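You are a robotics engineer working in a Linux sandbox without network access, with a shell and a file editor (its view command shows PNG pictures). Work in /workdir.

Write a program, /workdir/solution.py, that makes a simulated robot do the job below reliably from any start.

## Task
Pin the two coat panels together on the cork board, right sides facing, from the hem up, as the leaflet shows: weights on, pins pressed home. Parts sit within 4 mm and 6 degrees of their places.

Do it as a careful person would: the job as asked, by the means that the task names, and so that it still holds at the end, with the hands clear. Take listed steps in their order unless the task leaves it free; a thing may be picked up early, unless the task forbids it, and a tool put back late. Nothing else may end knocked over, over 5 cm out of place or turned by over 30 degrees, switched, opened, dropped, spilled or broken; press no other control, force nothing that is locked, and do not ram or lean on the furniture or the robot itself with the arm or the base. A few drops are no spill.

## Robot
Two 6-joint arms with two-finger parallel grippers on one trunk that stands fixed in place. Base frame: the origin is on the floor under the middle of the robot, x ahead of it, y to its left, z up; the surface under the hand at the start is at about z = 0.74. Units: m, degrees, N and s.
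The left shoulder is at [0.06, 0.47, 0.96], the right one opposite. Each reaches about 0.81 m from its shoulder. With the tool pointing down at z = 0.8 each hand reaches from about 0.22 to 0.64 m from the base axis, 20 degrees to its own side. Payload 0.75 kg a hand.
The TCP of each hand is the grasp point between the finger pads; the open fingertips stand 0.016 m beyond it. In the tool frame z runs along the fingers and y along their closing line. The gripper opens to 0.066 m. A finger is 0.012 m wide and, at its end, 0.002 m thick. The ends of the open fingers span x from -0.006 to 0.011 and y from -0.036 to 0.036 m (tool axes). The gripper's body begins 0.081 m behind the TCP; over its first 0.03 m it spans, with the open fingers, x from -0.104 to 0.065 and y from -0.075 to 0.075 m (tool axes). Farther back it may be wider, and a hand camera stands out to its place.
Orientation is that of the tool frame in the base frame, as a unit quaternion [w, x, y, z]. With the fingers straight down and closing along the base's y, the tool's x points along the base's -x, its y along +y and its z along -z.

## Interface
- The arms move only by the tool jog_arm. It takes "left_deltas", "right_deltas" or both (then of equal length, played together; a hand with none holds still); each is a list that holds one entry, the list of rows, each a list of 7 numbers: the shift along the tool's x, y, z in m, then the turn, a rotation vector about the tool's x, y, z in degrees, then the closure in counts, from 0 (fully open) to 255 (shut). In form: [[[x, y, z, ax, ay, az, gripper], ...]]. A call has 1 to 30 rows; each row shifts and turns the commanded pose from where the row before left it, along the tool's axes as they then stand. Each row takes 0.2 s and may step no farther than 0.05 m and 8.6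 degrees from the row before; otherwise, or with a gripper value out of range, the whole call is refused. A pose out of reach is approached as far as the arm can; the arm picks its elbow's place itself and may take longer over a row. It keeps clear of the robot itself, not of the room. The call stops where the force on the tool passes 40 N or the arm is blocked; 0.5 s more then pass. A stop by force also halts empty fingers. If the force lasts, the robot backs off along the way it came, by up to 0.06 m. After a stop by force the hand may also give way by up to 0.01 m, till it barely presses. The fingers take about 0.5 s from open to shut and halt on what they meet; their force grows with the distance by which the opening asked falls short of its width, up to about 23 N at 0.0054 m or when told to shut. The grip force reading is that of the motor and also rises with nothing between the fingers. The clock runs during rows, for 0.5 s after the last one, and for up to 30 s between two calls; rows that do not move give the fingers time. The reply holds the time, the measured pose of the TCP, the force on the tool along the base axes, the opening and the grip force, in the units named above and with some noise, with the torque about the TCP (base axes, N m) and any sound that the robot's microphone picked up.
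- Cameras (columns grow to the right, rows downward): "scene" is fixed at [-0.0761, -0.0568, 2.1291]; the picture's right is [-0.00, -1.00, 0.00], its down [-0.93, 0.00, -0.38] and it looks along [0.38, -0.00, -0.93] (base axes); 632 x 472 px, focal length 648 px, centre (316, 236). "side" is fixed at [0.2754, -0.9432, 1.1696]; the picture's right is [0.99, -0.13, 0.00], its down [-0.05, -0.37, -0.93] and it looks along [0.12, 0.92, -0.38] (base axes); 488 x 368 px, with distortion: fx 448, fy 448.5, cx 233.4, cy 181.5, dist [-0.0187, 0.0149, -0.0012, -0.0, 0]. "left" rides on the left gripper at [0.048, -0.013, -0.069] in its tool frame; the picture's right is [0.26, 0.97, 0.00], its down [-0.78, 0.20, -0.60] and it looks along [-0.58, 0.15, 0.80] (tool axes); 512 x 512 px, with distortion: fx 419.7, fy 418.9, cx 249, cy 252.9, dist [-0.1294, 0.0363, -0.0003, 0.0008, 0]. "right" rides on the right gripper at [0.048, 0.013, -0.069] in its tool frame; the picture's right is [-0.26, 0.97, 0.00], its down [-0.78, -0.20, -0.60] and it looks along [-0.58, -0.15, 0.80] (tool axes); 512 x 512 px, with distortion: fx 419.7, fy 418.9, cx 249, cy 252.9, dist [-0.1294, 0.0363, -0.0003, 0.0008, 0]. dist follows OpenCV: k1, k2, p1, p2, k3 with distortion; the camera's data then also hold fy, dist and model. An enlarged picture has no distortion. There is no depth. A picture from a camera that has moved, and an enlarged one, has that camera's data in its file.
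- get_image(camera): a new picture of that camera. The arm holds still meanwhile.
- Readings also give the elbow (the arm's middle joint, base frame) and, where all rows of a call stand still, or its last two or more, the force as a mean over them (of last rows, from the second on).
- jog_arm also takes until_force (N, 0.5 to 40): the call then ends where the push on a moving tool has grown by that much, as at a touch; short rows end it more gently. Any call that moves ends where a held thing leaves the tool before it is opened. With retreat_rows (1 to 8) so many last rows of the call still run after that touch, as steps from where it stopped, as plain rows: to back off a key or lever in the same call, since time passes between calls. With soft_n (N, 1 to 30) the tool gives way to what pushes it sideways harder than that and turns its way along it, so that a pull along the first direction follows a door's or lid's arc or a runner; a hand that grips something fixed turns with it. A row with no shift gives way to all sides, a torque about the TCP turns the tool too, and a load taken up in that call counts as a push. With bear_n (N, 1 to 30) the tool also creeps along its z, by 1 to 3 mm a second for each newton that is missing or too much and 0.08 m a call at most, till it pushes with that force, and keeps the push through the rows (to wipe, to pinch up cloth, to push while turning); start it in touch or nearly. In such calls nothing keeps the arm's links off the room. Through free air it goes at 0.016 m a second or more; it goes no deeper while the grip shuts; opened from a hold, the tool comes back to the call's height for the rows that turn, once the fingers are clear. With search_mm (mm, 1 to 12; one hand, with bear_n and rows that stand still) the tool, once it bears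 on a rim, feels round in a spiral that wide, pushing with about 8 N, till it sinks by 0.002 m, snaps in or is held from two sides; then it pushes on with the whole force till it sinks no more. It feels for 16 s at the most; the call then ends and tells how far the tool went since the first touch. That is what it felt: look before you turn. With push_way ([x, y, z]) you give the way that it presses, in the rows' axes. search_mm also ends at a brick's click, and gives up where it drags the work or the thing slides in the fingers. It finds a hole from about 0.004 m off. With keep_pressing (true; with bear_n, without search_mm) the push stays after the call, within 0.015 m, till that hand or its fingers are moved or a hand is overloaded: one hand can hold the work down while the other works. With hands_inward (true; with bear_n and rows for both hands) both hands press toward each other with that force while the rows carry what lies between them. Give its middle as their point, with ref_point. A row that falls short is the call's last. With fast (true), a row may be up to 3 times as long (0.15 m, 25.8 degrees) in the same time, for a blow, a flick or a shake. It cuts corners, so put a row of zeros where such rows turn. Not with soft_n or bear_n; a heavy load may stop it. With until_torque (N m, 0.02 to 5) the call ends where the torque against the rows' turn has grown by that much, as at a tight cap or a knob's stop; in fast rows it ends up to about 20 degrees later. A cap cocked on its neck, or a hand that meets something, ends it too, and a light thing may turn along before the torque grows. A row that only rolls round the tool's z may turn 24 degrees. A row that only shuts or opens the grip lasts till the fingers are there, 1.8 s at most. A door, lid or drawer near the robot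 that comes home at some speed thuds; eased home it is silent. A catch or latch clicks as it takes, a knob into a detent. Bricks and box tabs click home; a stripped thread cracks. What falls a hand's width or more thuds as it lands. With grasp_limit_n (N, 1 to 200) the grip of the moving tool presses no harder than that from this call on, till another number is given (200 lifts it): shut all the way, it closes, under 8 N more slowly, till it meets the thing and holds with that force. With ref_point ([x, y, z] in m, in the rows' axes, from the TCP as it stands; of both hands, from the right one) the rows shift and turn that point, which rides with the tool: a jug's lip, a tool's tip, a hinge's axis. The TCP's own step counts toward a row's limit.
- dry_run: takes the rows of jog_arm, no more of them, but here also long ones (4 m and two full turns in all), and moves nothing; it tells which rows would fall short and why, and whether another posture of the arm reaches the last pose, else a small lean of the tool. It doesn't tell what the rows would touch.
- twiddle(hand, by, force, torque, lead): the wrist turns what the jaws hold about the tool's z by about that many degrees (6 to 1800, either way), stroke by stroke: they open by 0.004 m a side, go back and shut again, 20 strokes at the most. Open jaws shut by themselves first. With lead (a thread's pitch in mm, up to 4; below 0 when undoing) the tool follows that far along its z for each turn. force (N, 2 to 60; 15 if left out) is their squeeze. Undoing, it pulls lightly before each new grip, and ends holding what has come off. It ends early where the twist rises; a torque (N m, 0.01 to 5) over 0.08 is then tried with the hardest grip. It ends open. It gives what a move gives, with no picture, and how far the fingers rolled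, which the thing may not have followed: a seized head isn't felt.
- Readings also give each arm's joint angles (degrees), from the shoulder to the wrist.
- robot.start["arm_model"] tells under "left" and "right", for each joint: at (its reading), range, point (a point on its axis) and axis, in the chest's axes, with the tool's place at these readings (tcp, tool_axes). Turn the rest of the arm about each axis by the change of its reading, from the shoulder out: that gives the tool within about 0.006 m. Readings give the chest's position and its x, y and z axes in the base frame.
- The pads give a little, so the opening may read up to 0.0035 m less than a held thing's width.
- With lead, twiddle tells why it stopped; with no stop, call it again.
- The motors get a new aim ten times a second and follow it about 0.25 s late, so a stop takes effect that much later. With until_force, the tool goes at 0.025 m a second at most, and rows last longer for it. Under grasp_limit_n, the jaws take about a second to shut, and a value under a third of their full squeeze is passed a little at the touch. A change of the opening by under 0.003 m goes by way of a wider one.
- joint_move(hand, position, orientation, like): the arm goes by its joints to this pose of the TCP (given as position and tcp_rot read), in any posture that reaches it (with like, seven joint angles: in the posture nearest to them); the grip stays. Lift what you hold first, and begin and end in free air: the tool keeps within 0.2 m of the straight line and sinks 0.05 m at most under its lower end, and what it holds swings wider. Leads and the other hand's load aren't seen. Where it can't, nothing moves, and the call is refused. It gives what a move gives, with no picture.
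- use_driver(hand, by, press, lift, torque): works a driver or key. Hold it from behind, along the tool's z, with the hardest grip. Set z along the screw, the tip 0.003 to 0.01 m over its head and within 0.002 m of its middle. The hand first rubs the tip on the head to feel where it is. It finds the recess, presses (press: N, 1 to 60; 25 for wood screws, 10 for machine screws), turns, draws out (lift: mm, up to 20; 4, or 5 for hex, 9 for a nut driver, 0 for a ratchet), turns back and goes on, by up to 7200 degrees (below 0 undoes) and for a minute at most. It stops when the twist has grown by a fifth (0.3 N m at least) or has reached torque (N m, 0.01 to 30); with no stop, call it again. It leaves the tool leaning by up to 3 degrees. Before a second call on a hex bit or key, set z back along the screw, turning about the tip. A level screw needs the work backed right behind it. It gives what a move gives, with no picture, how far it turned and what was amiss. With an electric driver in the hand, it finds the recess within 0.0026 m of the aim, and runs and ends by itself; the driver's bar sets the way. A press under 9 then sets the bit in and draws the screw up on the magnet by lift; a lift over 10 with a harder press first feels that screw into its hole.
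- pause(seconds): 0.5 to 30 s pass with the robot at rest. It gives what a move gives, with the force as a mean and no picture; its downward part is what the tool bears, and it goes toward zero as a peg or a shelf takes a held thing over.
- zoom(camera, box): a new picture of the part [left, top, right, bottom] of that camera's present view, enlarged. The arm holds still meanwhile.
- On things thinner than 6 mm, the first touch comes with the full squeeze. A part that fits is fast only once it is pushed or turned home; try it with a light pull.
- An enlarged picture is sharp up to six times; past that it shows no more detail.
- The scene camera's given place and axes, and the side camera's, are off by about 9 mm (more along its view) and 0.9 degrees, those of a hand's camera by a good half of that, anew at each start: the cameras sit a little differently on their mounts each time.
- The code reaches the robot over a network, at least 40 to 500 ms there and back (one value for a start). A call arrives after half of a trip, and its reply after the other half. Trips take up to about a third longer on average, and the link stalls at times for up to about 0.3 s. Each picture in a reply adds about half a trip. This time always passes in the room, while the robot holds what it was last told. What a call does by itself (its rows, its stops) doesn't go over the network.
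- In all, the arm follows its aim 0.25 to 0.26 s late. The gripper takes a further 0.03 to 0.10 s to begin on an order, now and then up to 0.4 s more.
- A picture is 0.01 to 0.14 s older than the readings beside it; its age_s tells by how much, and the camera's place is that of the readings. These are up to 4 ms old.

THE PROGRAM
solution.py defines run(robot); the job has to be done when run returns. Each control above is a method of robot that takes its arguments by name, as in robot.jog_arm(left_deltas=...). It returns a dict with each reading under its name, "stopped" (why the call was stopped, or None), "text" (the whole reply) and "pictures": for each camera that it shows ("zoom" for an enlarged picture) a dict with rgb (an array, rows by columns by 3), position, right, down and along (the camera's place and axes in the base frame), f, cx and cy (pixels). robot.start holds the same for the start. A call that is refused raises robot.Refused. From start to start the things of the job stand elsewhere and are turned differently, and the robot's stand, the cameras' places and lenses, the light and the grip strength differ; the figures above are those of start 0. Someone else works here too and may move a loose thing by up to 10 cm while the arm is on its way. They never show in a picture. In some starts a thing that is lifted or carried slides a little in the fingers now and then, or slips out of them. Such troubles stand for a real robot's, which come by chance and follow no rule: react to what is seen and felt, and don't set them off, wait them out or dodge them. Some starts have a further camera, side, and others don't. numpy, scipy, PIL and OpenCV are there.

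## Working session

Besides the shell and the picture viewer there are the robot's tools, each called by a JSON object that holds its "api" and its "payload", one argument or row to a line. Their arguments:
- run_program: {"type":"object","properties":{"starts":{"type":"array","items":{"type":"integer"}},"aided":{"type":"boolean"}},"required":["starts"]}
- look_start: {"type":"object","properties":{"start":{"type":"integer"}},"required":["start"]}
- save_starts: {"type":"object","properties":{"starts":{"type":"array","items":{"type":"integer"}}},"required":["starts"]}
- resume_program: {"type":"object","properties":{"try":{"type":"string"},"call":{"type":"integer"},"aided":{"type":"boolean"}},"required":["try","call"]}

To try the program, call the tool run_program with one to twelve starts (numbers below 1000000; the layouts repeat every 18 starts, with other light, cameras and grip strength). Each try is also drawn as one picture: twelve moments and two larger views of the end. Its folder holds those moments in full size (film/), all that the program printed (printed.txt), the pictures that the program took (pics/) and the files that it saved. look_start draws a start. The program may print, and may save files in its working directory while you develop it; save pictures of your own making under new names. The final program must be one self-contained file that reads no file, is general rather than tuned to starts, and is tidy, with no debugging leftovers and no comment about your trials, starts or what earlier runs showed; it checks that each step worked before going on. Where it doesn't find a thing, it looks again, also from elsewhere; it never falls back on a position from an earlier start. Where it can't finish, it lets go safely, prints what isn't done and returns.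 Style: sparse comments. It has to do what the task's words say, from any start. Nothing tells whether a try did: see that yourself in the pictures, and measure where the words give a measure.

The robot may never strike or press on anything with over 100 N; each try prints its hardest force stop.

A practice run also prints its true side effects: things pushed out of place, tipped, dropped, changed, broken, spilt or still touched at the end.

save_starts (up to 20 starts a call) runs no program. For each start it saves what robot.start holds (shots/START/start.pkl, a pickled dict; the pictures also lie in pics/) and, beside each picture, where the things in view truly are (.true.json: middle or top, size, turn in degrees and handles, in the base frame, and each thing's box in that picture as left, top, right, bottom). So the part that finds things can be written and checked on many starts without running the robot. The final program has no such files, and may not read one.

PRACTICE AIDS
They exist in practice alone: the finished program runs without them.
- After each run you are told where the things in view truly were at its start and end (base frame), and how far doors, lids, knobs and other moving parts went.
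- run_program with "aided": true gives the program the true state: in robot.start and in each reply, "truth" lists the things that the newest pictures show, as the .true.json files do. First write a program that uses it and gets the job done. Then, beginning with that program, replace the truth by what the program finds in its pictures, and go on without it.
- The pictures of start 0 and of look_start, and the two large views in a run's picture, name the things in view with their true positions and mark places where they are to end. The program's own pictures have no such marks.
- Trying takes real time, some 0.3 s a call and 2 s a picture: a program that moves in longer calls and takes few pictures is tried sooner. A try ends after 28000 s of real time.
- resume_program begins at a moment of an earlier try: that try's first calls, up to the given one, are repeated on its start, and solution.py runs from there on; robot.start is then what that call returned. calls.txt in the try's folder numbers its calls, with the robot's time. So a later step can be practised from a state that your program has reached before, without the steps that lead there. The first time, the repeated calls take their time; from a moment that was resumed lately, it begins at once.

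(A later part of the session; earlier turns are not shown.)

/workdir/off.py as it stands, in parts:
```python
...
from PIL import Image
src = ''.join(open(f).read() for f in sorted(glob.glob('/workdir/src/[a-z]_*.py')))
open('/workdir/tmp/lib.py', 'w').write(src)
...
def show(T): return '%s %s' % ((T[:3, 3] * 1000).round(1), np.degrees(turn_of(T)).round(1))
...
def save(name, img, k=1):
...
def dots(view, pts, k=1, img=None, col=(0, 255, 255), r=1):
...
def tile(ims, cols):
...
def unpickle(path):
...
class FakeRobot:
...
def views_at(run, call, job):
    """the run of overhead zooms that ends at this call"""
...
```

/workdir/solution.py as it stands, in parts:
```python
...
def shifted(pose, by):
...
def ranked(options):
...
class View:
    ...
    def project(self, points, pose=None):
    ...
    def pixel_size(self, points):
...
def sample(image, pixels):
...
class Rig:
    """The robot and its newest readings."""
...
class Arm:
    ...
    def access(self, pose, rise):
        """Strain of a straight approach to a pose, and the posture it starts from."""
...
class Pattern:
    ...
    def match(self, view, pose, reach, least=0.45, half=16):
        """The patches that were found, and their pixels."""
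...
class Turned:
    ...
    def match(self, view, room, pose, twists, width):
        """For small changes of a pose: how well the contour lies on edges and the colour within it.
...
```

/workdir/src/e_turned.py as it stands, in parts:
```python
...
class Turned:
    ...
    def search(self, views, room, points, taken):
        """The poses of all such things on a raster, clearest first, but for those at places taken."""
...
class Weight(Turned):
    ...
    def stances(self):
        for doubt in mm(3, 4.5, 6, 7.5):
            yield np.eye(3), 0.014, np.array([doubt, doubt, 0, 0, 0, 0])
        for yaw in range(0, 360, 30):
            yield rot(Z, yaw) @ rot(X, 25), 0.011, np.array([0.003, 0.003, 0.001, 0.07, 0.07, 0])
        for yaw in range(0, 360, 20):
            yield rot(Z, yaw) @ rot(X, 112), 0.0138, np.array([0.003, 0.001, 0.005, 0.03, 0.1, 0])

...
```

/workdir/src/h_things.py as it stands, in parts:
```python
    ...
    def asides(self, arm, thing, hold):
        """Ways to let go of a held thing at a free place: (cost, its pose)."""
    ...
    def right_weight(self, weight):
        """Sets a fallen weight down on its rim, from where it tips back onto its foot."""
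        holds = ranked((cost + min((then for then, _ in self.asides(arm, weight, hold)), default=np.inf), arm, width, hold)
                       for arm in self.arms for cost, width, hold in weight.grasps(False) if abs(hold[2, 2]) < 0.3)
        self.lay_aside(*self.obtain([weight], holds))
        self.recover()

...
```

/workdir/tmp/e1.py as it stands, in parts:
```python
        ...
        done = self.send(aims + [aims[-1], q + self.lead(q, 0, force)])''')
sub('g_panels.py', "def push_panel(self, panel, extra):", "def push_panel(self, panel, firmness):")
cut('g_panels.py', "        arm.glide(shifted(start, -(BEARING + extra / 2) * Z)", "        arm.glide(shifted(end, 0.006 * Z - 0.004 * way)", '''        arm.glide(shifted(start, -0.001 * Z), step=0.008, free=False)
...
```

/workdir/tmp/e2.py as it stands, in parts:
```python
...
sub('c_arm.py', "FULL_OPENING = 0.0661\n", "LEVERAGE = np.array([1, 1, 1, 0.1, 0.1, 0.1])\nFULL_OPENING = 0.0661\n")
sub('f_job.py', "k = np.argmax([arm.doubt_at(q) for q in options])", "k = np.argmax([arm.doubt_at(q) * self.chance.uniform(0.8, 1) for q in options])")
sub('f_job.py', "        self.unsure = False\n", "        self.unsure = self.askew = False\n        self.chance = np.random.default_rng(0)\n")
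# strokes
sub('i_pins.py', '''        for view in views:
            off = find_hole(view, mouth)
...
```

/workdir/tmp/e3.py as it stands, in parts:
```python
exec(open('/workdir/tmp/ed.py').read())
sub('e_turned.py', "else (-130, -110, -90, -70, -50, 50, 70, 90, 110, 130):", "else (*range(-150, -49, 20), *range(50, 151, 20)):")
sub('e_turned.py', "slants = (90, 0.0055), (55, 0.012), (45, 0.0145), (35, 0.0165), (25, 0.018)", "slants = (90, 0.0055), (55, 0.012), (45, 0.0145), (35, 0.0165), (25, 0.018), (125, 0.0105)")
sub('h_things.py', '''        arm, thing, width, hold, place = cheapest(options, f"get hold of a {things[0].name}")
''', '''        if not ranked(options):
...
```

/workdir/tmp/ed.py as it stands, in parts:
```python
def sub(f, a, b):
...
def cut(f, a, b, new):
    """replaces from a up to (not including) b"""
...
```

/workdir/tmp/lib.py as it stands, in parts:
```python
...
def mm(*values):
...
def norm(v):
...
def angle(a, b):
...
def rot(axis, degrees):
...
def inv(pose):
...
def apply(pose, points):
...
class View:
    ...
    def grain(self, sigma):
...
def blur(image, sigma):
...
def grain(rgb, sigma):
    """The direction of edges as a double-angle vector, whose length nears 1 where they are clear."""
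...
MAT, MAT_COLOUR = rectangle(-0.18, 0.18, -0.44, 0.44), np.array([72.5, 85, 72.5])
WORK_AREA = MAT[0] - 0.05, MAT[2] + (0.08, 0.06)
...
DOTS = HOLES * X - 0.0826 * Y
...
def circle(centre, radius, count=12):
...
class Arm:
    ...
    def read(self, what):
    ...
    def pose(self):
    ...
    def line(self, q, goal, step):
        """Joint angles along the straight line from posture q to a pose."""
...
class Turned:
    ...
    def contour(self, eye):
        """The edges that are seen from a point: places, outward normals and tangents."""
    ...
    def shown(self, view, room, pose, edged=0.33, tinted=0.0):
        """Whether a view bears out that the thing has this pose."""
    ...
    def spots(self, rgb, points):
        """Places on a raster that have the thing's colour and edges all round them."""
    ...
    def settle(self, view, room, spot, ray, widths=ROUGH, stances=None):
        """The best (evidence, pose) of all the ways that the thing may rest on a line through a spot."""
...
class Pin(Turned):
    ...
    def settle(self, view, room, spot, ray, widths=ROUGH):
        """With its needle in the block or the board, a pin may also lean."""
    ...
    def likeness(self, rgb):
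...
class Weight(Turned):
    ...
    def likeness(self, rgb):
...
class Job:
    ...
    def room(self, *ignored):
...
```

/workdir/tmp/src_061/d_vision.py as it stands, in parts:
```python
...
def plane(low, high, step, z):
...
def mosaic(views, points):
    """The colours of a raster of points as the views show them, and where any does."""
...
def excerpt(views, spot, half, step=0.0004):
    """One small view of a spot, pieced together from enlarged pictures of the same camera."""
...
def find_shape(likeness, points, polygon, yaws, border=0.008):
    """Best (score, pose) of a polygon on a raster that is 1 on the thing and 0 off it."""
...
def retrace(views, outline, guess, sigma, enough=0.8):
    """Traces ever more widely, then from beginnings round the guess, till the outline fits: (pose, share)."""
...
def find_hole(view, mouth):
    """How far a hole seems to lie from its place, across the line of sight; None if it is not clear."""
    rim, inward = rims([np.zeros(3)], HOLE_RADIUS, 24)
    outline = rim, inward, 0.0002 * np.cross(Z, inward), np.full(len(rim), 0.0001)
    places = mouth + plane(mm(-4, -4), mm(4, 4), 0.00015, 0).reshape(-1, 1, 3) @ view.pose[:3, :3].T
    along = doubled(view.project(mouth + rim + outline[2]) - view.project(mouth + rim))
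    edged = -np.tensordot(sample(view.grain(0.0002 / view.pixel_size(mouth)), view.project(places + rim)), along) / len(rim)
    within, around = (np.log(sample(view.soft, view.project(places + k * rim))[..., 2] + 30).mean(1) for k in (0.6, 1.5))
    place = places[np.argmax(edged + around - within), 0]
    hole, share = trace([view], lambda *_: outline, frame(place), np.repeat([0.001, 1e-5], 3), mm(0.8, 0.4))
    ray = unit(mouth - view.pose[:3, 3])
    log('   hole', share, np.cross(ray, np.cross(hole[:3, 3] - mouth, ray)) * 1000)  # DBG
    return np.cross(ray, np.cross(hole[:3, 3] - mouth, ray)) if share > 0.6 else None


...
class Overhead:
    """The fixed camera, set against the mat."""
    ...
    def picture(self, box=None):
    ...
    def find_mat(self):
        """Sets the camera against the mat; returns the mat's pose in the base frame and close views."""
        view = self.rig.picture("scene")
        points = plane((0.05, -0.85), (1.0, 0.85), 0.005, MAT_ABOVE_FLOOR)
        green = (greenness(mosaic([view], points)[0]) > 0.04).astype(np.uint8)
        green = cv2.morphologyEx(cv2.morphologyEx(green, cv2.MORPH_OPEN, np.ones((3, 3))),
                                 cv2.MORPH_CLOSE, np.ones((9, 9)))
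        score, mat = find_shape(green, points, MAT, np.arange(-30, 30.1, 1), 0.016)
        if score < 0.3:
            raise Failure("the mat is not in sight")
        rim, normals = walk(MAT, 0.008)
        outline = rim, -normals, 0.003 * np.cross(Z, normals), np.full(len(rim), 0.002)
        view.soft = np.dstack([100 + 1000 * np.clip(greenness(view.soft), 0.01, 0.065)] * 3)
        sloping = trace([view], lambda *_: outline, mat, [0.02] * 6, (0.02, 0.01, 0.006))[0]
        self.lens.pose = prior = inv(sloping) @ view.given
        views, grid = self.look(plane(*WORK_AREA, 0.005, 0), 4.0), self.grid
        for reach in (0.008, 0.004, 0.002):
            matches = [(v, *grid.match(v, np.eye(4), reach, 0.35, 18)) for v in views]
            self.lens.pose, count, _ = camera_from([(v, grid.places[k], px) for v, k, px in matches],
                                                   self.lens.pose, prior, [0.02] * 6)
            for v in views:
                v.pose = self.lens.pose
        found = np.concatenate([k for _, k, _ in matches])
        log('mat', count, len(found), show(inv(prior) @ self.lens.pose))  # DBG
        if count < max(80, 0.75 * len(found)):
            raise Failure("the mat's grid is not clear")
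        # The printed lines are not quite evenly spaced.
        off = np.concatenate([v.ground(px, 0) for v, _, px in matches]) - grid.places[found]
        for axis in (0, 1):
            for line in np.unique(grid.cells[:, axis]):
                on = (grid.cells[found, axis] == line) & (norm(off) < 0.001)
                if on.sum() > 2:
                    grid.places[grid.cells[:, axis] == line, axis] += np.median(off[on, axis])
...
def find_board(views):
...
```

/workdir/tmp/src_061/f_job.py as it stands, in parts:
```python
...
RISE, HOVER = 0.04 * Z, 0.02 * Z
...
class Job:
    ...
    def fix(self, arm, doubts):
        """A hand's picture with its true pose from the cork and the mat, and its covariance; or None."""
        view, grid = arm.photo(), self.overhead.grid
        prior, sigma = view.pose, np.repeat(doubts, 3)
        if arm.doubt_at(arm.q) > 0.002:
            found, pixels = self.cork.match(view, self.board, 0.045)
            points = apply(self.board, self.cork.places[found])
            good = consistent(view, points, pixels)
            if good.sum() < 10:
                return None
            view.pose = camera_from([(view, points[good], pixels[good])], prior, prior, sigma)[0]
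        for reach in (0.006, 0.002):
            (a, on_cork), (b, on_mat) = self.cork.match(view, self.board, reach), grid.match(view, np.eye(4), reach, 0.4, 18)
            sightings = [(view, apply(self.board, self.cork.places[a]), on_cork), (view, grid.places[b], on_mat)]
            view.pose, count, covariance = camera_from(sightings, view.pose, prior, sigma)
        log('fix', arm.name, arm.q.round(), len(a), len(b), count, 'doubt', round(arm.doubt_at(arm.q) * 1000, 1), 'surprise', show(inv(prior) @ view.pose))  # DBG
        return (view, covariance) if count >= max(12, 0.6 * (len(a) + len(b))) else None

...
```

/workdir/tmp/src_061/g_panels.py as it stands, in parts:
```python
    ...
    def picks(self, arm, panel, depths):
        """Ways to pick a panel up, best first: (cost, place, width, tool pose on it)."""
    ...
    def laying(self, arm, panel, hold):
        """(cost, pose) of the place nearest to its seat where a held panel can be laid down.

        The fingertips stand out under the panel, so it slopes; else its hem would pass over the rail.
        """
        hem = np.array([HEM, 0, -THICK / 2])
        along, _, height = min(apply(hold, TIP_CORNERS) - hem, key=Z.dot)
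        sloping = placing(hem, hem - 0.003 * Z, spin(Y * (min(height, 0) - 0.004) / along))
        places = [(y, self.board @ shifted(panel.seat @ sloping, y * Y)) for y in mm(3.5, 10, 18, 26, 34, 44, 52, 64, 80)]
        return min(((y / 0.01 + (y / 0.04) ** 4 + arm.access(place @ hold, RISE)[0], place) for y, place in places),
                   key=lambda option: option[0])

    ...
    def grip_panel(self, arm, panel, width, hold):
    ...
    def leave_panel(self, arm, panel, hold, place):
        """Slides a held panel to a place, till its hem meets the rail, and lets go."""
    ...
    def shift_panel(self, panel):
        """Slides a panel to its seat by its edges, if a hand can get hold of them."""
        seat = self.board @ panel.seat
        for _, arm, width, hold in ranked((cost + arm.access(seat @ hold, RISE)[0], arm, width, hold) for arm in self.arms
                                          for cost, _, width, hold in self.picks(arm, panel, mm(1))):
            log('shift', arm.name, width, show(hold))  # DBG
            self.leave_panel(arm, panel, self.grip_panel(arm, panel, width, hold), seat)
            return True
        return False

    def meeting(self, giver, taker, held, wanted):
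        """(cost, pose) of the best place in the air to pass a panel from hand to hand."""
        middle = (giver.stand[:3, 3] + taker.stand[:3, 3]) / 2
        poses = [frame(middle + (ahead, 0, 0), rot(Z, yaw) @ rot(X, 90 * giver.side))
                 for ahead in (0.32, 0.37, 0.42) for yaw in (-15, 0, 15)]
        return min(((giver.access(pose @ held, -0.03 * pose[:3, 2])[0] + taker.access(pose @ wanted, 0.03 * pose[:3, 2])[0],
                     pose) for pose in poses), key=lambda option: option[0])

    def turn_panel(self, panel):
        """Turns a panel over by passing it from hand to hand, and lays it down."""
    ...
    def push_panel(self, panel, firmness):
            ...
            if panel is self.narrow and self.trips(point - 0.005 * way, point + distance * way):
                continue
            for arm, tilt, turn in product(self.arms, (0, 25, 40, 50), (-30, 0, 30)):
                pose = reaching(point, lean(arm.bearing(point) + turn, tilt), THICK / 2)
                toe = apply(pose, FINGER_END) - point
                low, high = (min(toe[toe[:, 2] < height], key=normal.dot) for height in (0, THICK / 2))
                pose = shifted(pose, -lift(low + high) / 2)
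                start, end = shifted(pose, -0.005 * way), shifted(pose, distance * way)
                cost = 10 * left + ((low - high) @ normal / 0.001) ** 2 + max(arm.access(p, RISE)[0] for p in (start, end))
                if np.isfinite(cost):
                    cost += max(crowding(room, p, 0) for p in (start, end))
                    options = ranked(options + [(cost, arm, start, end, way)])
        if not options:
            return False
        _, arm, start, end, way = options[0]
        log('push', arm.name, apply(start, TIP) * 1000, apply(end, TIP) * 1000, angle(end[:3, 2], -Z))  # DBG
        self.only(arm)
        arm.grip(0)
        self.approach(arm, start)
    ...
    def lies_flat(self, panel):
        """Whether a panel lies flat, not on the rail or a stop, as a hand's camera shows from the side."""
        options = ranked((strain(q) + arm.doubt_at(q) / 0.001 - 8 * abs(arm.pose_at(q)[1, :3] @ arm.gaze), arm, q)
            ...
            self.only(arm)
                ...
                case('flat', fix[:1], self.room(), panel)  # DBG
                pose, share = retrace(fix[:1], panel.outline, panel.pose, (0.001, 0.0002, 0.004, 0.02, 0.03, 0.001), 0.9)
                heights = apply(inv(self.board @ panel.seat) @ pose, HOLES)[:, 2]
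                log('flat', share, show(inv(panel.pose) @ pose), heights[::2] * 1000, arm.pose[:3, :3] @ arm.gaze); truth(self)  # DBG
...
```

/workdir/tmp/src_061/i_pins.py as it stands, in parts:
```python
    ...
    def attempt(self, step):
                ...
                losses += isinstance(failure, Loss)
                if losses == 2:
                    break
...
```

```bash
cd /workdir && cat > tmp/e4.py <<'EOF'
exec(open('/workdir/tmp/ed.py').read())
cut('d_vision.py', "        green = cv2.morphologyEx(cv2.morphologyEx(", "        if score < 0.3:", '''        green = cv2.morphologyEx(green, cv2.MORPH_OPEN, np.ones((3, 3)))
        green = cv2.morphologyEx(green, cv2.MORPH_CLOSE, np.ones((25, 25)))
        score, mat = find_shape(green, points, MAT + 0.008 * np.sign(MAT), np.arange(-30, 30.1, 1), 0.016)
''')
sub('d_vision.py', "[0.02] * 6, (0.02, 0.01, 0.006))[0]", "[0.02] * 6, mm(30, 15, 6))[0]")
sub('d_vision.py', "count < max(80, 0.75 * len(found))", "count < max(80, 0.8 * len(found))")
EOF
python3 tmp/e4.py; cat > tmp/t10.py <<'EOF'
exec(open('/workdir/off.py').read())
ims = []
for run, at in (('061_start126', (-48, 451)), ('061_start138', (-71, 451))):
    job = unpickle(run + '/step0.pkl'); views = views_at(run, 11, job); job.loose = []
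    w = Weight('brass'); c = mm(*at, 8); points = plane(c - .05, c + .05, .001, .008); rgb = mosaic(views, points)[0]
    r = w.radius / .001
    strength, n, enclosed = norm(grain(rgb, 1.0)), int(2 * r), 1
    for way in circle((0, 0), r, 8):
        ray = np.zeros((2 * n + 1, 2 * n + 1), np.uint8)
        cv2.line(ray, *(np.round(n + k * way).astype(int).tolist() for k in (0.6, 1.9)), 1)
        enclosed = np.minimum(enclosed, cv2.dilate(strength, ray))
    print(run, blur(enclosed * w.likeness(rgb), .6 * r).max())
    for spot in w.spots(rgb, points):
        v = excerpt(views, spot, .018 + w.radius); ev, pose = w.settle(v, job.room(), spot, spot - views[0].pose[:3, 3])
        print(spot * 1000, ev, show(pose)); w.shown(v, job.room(), pose)
        ims += [cv2.resize(v.rgb, None, fx=2, fy=2), dots(v, apply(pose, w.contour(apply(inv(pose), v.pose[:3, 3]))[0]), 2)]
    P = plane(*WORK_AREA, .001, .008); S = w.spots(mosaic(views, P)[0], P); print(len(S), (S[:22, :2] * 1000).round().astype(int).tolist())
save('m.png', tile(ims, 4))
EOF
python3 tmp/t10.py
```

```text
061_start126 0.48587614
[-48. 442.   8.] 0.009379863388246793 [-48.1 442.7  13.3] [   2.5 -147.6  -98.8]
   shown brass weight 0.395 0.976 180 [-48.1 442.7  13.3] [   2.5 -147.6  -98.8] [-0.05  0.92 -0.38]
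2 [[-48, 442], [58, 387]]
061_start138 0.46890602
[-70. 443.   8.] 0.011013638077521001 [-70.  443.3  13.7] [   2.  -148.3  -98.6]
   shown brass weight 0.394 0.976 180 [-70.  443.3  13.7] [   2.  -148.3  -98.6] [-0.04  0.92 -0.39]
2 [[40, 451], [-70, 443]]
```

View /workdir/tmp/m.png

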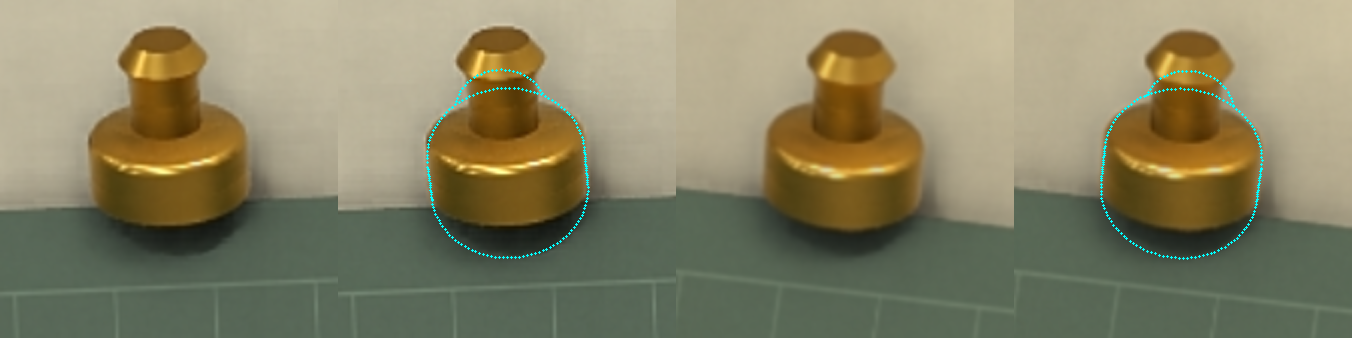

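```bash
cd /workdir && cat > tmp/e5.py <<'EOF'
exec(open('/workdir/tmp/ed.py').read())
sub('e_turned.py', '''        for yaw in range(0, 360, 30):
            yield rot(Z, yaw) @ rot(X, 25), 0.011, np.array([0.003, 0.003, 0.001, 0.07, 0.07, 0])
''', '''        for yaw, doubt in product(range(0, 360, 30), mm(3, 5.5, 8)):
            yield rot(Z, yaw) @ rot(X, 25), 0.011, np.array([doubt, doubt, 0.001, 0.07, 0.07, 0])
''')
sub('i_pins.py', "if losses == 2:", "if losses == 3:")
EOF
python3 tmp/e5.py; cat > tmp/t10.py <<'EOF'
exec(open('/workdir/off.py').read())
def log(*a): pass
for d in sorted(glob.glob('/workdir/runs/06[01]*') + glob.glob('/workdir/runs/05[68]*'))[int(sys.argv[1])::2]:
    run = os.path.basename(d)
    if not os.path.exists(d + '/step0.pkl') or '139' in run: continue
    call = int([l for l in open(d + '/log.txt') if 'STEP 0' in l][0][1:].split()[0])
    try: job = unpickle(run + '/step0.pkl'); views = views_at(run, call, job)
    except Exception as e: print(run, e); continue
    before = [t for t in job.loose if t.colour == 'brass']; job.loose = []
    w = Weight('brass'); found = w.search(views, job.room(), plane((-.23, .25), WORK_AREA[1], .001, .008), apply(job.board, DOTS))
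    print(run, len(before), [((p[:3, 3] * 1000).round().astype(int).tolist(), round(angle(p[:3, 2], Z)), round(min([norm((p - t.pose)[:3, 3]) for t in before] + [.099]) * 1000, 1).item()) for p in found])
EOF
time (python3 tmp/t10.py 0 > tmp/o0 2>&1 & python3 tmp/t10.py 1 > tmp/o1 2>&1; wait); cat tmp/o0 tmp/o1 | sort
for r in 127 128 137 138; do echo == $r; grep -B4 "RAISED the weight is not on" runs/061_start$r/log.txt | grep -E "inspect" | tr -s ' '; grep -B22 "RAISED the weight is not on" runs/061_start$r/log.txt | grep -E "held|fetch" | tr -s ' ';  grep -B14 "RAISED there is no way to set" runs/061_start$r/log.txt | grep -E "held|fetch" | tr -s ' '; done
```

```text
                                                                                                         ^^^^^^^^^^^^^^^^^^^^^^^^^^^^^^^^^^^^^^^^^^^^^^^^^^^^^^^^^^^^^^^^^^^^^^^^^^^^^^^
                                                                                                         ^^^^^^^^^^^^^^^^^^^^^^^^^^^^^^^^^^^^^^^^^^^^^^^^^^^^^^^^^^^^^^^^^^^^^^^^^^^^^^^
    print(run, len(before), [((p[:3, 3] * 1000).round().astype(int).tolist(), round(angle(p[:3, 2], Z)), round(min([norm((p - t.pose)[:3, 3]) for t in before] + [.099]) * 1000, 1).item()) for p in found])
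    print(run, len(before), [((p[:3, 3] * 1000).round().astype(int).tolist(), round(angle(p[:3, 2], Z)), round(min([norm((p - t.pose)[:3, 3]) for t in before] + [.099]) * 1000, 1).item()) for p in found])
  File "/workdir/tmp/t10.py", line 11, in <module>
  File "/workdir/tmp/t10.py", line 11, in <module>
056_start74 2 [([48, 325, 14], 0, 0.0), ([-163, 337, 14], 0, 0.0)]
056_start79 2 [([119, 353, 14], 0, 0.0), ([-46, 412, 14], 0, 0.0)]
056_start82 2 [([-39, 417, 14], 0, 0.0), ([85, 323, 14], 0, 0.0)]
056_start88 2 [([-149, 370, 14], 0, 0.0), ([45, 401, 14], 0, 0.0)]
058_start100 2 [([-39, 417, 14], 0, 0.0), ([85, 323, 14], 0, 0.0)]
058_start73 2 [([102, 413, 14], 0, 0.0), ([-36, 324, 14], 0, 0.0)]
058_start76 2 [([-114, 420, 14], 0, 0.0), ([74, 402, 14], 0, 0.0)]
058_start77 2 [([-89, 327, 14], 0, 0.0), ([83, 453, 11], 22, 0.2)]
058_start80 2 [([-89, 337, 14], 0, 0.0), ([23, 375, 14], 0, 0.0)]
058_start81 2 [([-117, 406, 14], 0, 0.0), ([60, 352, 14], 0, 0.0)]
058_start84 2 [([39, 457, 11], 18, 0.2), ([-71, 450, 11], 29, 0.3)]
058_start85 2 [([-31, 385, 14], 0, 0.0), ([103, 335, 14], 0, 0.0)]
058_start86 2 [([19, 397, 14], 0, 0.0), ([-52, 398, 14], 0, 0.0)]
058_start87 2 [([100, 341, 14], 0, 0.0), ([-82, 370, 14], 0, 0.0)]
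058_start89 2 [([78, 326, 14], 0, 0.0), ([-59, 451, 11], 27, 0.3)]
058_start93 2 [([-45, 400, 14], 0, 0.0), ([28, 430, 14], 0, 0.0)]
060_start109 2 [([-36, 324, 14], 0, 0.0), ([102, 413, 14], 0, 0.0)]
060_start110 2 [([-163, 337, 14], 0, 0.0), ([48, 325, 14], 0, 0.0)]
060_start111 2 [([-45, 400, 14], 0, 0.0), ([28, 430, 14], 0, 0.0)]
060_start113 2 [([-89, 327, 14], 0, 0.0), ([83, 453, 11], 22, 0.5)]
060_start116 2 [([-89, 337, 14], 0, 0.0), ([23, 375, 14], 0, 0.0)]
060_start117 2 [([60, 352, 14], 0, 0.0), ([-117, 406, 14], 0, 0.0)]
060_start118 2 [([85, 323, 14], 0, 0.0), ([-39, 417, 14], 0, 0.0)]
060_start119 2 [([-110, 351, 14], 0, 0.0), ([55, 454, 11], 22, 0.2)]
060_start122 2 [([19, 397, 14], 0, 0.0), ([-52, 398, 14], 0, 0.0)]
060_start123 2 [([-82, 370, 14], 0, 0.0), ([100, 341, 14], 0, 0.0)]
060_start124 2 [([-149, 370, 14], 0, 0.0), ([45, 401, 14], 0, 0.0)]
060_start125 2 [([78, 326, 14], 0, 0.0), ([-59, 451, 11], 27, 0.4)]
061_start127 2 [([-36, 324, 14], 0, 0.0), ([102, 413, 14], 0, 0.0)]
061_start130 2 [([74, 402, 14], 0, 0.0), ([-114, 420, 14], 0, 0.0)]
061_start132 2 [([-64, 429, 14], 0, 0.0), ([104, 357, 14], 0, 0.0)]
061_start134 2 [([-89, 337, 14], 0, 0.0), ([23, 375, 14], 0, 0.0)]
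AttributeError: 'float' object has no attribute 'item'
AttributeError: 'float' object has no attribute 'item'
Traceback (most recent call last):
Traceback (most recent call last):
== 127
[178 671/99] inspect brass weight [-52.84 16.64 32.01] now [ 2.82 -2.51 -0.01] 0.0
[160 571/86] fetch left brass weight 0.301 tilt 20.0 h -7.759
[170 617/93] held [ 1. -0.1 1.1] [0. 0.3 0. ] 0.03
[173 626/94] held [-1. -0.2 -1.2] [ 0.1 -0.1 0. ] 0.03
[343 2017/288] fetch right white pin 1.29 tilt 54.0 h -0.562
[351 2054/292] held [-0.3 -0.1 -1.5] [ 0.9 19.1 -0.1] 0.01
== 128
[235 1301/236] inspect brass weight [-51.79 16.02 32.01] now [-0.61 2.7 -0.01] 0.0
[219 1208/223] fetch right brass weight 0.327 tilt 20.0 h -7.759
[227 1253/229] held [0.1 0.1 0.1] [-0.1 -0.5 0. ] 0.031
[230 1264/231] held [-0.1 -0.1 -0.2] [-0.1 0.8 0. ] 0.031
[398 2449/410] fetch right white pin 1.123 tilt 57.0 h -0.589
[409 2476/413] held [-0.1 -0.1 -1.6] [ 0.6 9.9 -0.1] 0.01
[639 3697/653] held [-0. -0.1 0. ] [-0.5 4.2 -0. ] 0.01
[643 3705/653] fetch right white pin 0.742 tilt 54.0 h -0.562
[653 3741/656] held [ 0. 0.2 -0.2] [ 1.2 14. -0.1] 0.01
== 137
[167 678/108] inspect brass weight [-52.87 16.24 32.01] now [ 3.3 0.16 -0.01] 0.0
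[150 562/90] fetch left brass weight 0.291 tilt 0.0 h -8.0
[159 625/102] held [ 0.7 -0.3 0.4] [-0.2 0.1 0. ] 0.03
[162 634/103] held [ 0. -0.1 0. ] [-0.4 -0.2 0. ] 0.03
[299 1754/248] fetch right white pin 1.741 tilt 57.0 h -0.589
[310 1800/252] held [-0. 0.5 -1.8] [ 1.6 11.7 -0.2] 0.01
== 138
[163 607/100] inspect brass weight [-115.36 24.48 32.01] now [-1.83 3.67 -0.01] 0.0
[144 538/88] fetch left brass weight 0.206 tilt 0.0 h -8.0
[155 563/94] held [0.3 1.4 0.5] [-0.5 2.4 -0. ] 0.031
[158 572/95] held [-0.1 0.1 -0. ] [ 0.3 0.2 -0. ] 0.031
real	3m12.470s
user	6m15.886s
sys	0m1.644s
```

```bash
cd /workdir && sed -i "s|sorted(glob.glob('/workdir/runs/06\[01\]\*') + glob.glob('/workdir/runs/05\[68\]\*'))|['/workdir/runs/061_start126', '/workdir/runs/061_start138']|; s|\.item()||" tmp/t10.py && (python3 tmp/t10.py 0 & python3 tmp/t10.py 1; wait)
cat > final.sh <<'EOF'
#!/bin/bash
cd /workdir; cat src/[a-z]_*.py | grep -v '# DBG$' > solution.py; python3 -m py_compile solution.py
EOF
chmod +x final.sh; ./final.sh; cat > tmp/lint.py <<'EOF'
import ast,re,builtins,collections,symtable
s=open('/workdir/solution.py').read(); t=ast.parse(s); L=s.split('\n')
words=collections.Counter(re.findall(r'[A-Za-z_]\w*',s))
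loads={n.id for n in ast.walk(t) if isinstance(n,ast.Name) and isinstance(n.ctx,ast.Load)}|{n.attr for n in ast.walk(t) if isinstance(n,ast.Attribute) and isinstance(n.ctx,ast.Load)}
for n in ast.walk(t):
    if isinstance(n,(ast.FunctionDef,ast.ClassDef)) and n.name not in loads and n.name not in('run','__init__'): print('unused def',n.name)
    if isinstance(n,ast.Attribute) and isinstance(n.ctx,ast.Store) and n.attr not in loads: print('unused attr',n.attr)
    if isinstance(n,ast.Name) and isinstance(n.ctx,ast.Store) and n.id not in loads and n.id!='_': print('unused name',n.id)
    if isinstance(n,ast.alias) and (n.asname or n.name) not in loads: print('unused import',n.name)
    if isinstance(n,ast.FunctionDef):
        ld={m.id for m in ast.walk(n) if isinstance(m,ast.Name) and isinstance(m.ctx,ast.Load)}
        st={m.id for m in ast.walk(n) if isinstance(m,ast.Name) and isinstance(m.ctx,ast.Store)}|{a.arg for a in n.args.args}
        if st-ld-{'_','self'}: print('unused local',n.name,st-ld-{'_','self'})
g={}; exec(compile(s,'s','exec'),g)
def walk(tb):
    for y in tb.get_symbols():
        if y.is_global() and y.is_referenced() and y.get_name() not in g and not hasattr(builtins,y.get_name()): print('UNDEFINED',tb.get_name(),y.get_name())
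    for c in tb.get_children(): walk(c)
walk(symtable.symtable(s,'s','exec'))
print(len(L),'lines; long:',[(i+1,len(l)) for i,l in enumerate(L) if len(l)>120])
for i,l in enumerate(L):
    if l.startswith('    def ') and L[i-1].strip() and not L[i-1].strip().startswith(('@','class')): print('joint',i+1,l)
    if re.match('(def|class) ',l) and (L[i-1].strip() or L[i-2].strip() and not L[i-2].startswith('# --')): print('joint',i+1,l)
print([l.strip() for l in L if '#' in l and '# ---' not in l])
EOF
python3 tmp/lint.py
```

```text
061_start126 1 [([56, 388, 14], 0, np.float64(0.0)), ([-48, 450, 10], 29, 99.0)]
061_start138 1 [([-71, 450, 11], 28, 99.0), ([39, 456, 11], 19, np.float64(0.3))]
unused local board_outline {'pose'}
unused local oddness {'level', 'pose'}
UNDEFINED top x
UNDEFINED top y
UNDEFINED top corner
UNDEFINED top spread
UNDEFINED top back
UNDEFINED top side
UNDEFINED top point
2363 lines; long: [(909, 124), (910, 121), (1500, 125), (1600, 122), (1669, 122), (1680, 124), (1747, 123), (1806, 121), (2139, 123)]
joint 802     def residuals(x):
joint 2161     def lookout(self, arm, tool, point):
["# The working frame lies on the mat's middle, x from hem to neck. The board's frame lies on its", "# cork; a panel's frame is the board's once the panel is in place, at half its thickness.", '# stand (shift, turn), joint zeros, camera mount (shift, turn)', '# The printed lines are not quite evenly spaced.', '# As (tilt, height): how it rests on the mat, and how it may be let go to tip over into the first of these.', '# The stages of setting a pin: the height aimed at, the force, and the height that it must get under.', '# It is midway between the fingers, which shows where these are.', '# The needle does not give this way, and so the head wedges the fingers apart.',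 "# The needle has to find both the panels' holes and the one in the cork."]
```

```bash
cd /workdir && cat > tmp/e6.py <<'EOF'
exec(open('/workdir/tmp/ed.py').read())
def trysub(*a):
    try: sub(*a)
    except AssertionError as e: print('skip', e)
trysub('d_vision.py', '''    edged = -np.tensordot(sample(view.grain(0.0002 / view.pixel_size(mouth)), view.project(places + rim)), along) / len(rim)
    within, around = (np.log(sample(view.soft, view.project(places + k * rim))[..., 2] + 30).mean(1) for k in (0.6, 1.5))
''', '''    field = view.grain(0.0002 / view.pixel_size(mouth))
    edged = -np.tensordot(sample(field, view.project(places + rim)), along) / len(rim)
    within, around = (np.log(sample(view.soft, view.project(places + k * rim))[..., 2] + 30).mean(1)
                      for k in (0.6, 1.5))
''')
trysub('f_job.py', '''            (a, on_cork), (b, on_mat) = self.cork.match(view, self.board, reach), grid.match(view, np.eye(4), reach, 0.4, 18)
''', '''            a, on_cork = self.cork.match(view, self.board, reach)
            b, on_mat = grid.match(view, np.eye(4), reach, 0.4, 18)
''')
trysub('g_panels.py', '''        places = [(y, self.board @ shifted(panel.seat @ sloping, y * Y)) for y in mm(''', '''        places = [(y, self.board @ shifted(panel.seat @ sloping, y * Y))
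                  for y in mm(''')
trysub('g_panels.py', '''        for _, arm, width, hold in ranked((cost + arm.access(seat @ hold, RISE)[0], arm, width, hold) for arm in self.arms
                                          for cost, _, width, hold in self.picks(arm, panel, mm(1))):
            log('shift', arm.name, width, show(hold))  # DBG
            self.leave_panel(arm, panel, self.grip_panel(arm, panel, width, hold), seat)
            return True
        return False
''', '''        options = ranked((cost + arm.access(seat @ hold, RISE)[0], arm, width, hold)
                         for arm in self.arms for cost, _, width, hold in self.picks(arm, panel, mm(1)))
        if options:
            _, arm, width, hold = options[0]
            log('shift', arm.name, width, show(hold))  # DBG
            self.leave_panel(arm, panel, self.grip_panel(arm, panel, width, hold), seat)
        return bool(options)
''')
trysub('g_panels.py', '''        return min(((giver.access(pose @ held, -0.03 * pose[:3, 2])[0] + taker.access(pose @ wanted, 0.03 * pose[:3, 2])[0],
                     pose) for pose in poses), key=lambda option: option[0])
''', '''        return min(((giver.access(pose @ held, -0.03 * pose[:3, 2])[0]
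                     + taker.access(pose @ wanted, 0.03 * pose[:3, 2])[0], pose) for pose in poses),
                   key=lambda option: option[0])
''')
trysub('g_panels.py', '''/ 0.001) ** 2 + max(arm.access(p, RISE)[0] for p in (start, end))
''', '''/ 0.001) ** 2
                cost += max(arm.access(p, RISE)[0] for p in (start, end))
''')
trysub('g_panels.py', '''                pose, share = retrace(fix[:1], panel.outline, panel.pose, (0.001, 0.0002, 0.004, 0.02, 0.03, 0.001), 0.9)
''', '''                sigma = 0.001, 0.0002, 0.004, 0.02, 0.03, 0.001
                pose, share = retrace(fix[:1], panel.outline, panel.pose, sigma, 0.9)
''')
trysub('h_things.py', '''        holds = ranked((cost + min((then for then, _ in self.asides(arm, weight, hold)), default=np.inf), arm, width, hold)
''', '''        holds = ranked((cost + min((then for then, _ in self.asides(arm, weight, hold)), default=np.inf),
                        arm, width, hold)
''')
for f in ('f_job.py', 'g_panels.py', 'h_things.py'):
    s = open('/workdir/src/' + f).read(); open('/workdir/src/' + f, 'w').write(s.rstrip('\n') + '\n\n')
for f in ('g_panels.py', 'h_things.py', 'i_pins.py'):
    s = open('/workdir/src/' + f).read(); open('/workdir/src/' + f, 'w').write(s.lstrip('\n'))
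EOF
python3 tmp/e6.py; ./final.sh; python3 tmp/lint.py | grep -v "UNDEFINED top" | cut -c1-200; rm -rf tmp/src_062; cp -r src tmp/src_062; cp solution.py tmp/solution_062.py
cat > tmp/t11.py <<'EOF'
exec(open('/workdir/off.py').read())
exec(open('/workdir/solution.py').read())
r = FakeRobot('061_start139'); o = Overhead(Rig(r))
o.look = lambda *a: [o.picture([0, 0, 1, 1]) for f in r.files[:13] if 'zoom' in r.files[0]]
mat, views = o.find_mat(); print(show(mat), show(find_board(views)))
EOF
python3 tmp/t11.py
```

```text
unused local board_outline {'pose'}
unused local oddness {'pose', 'level'}
2372 lines; long: []
joint 802     def residuals(x):
["# The working frame lies on the mat's middle, x from hem to neck. The board's frame lies on its", "# cork; a panel's frame is the board's once the panel is in place, at half its thickness.", '# stan
[453.2  75.  749. ] [0.  0.  0.1] [ 0.  0. 16.] [0. 0. 0.]
```

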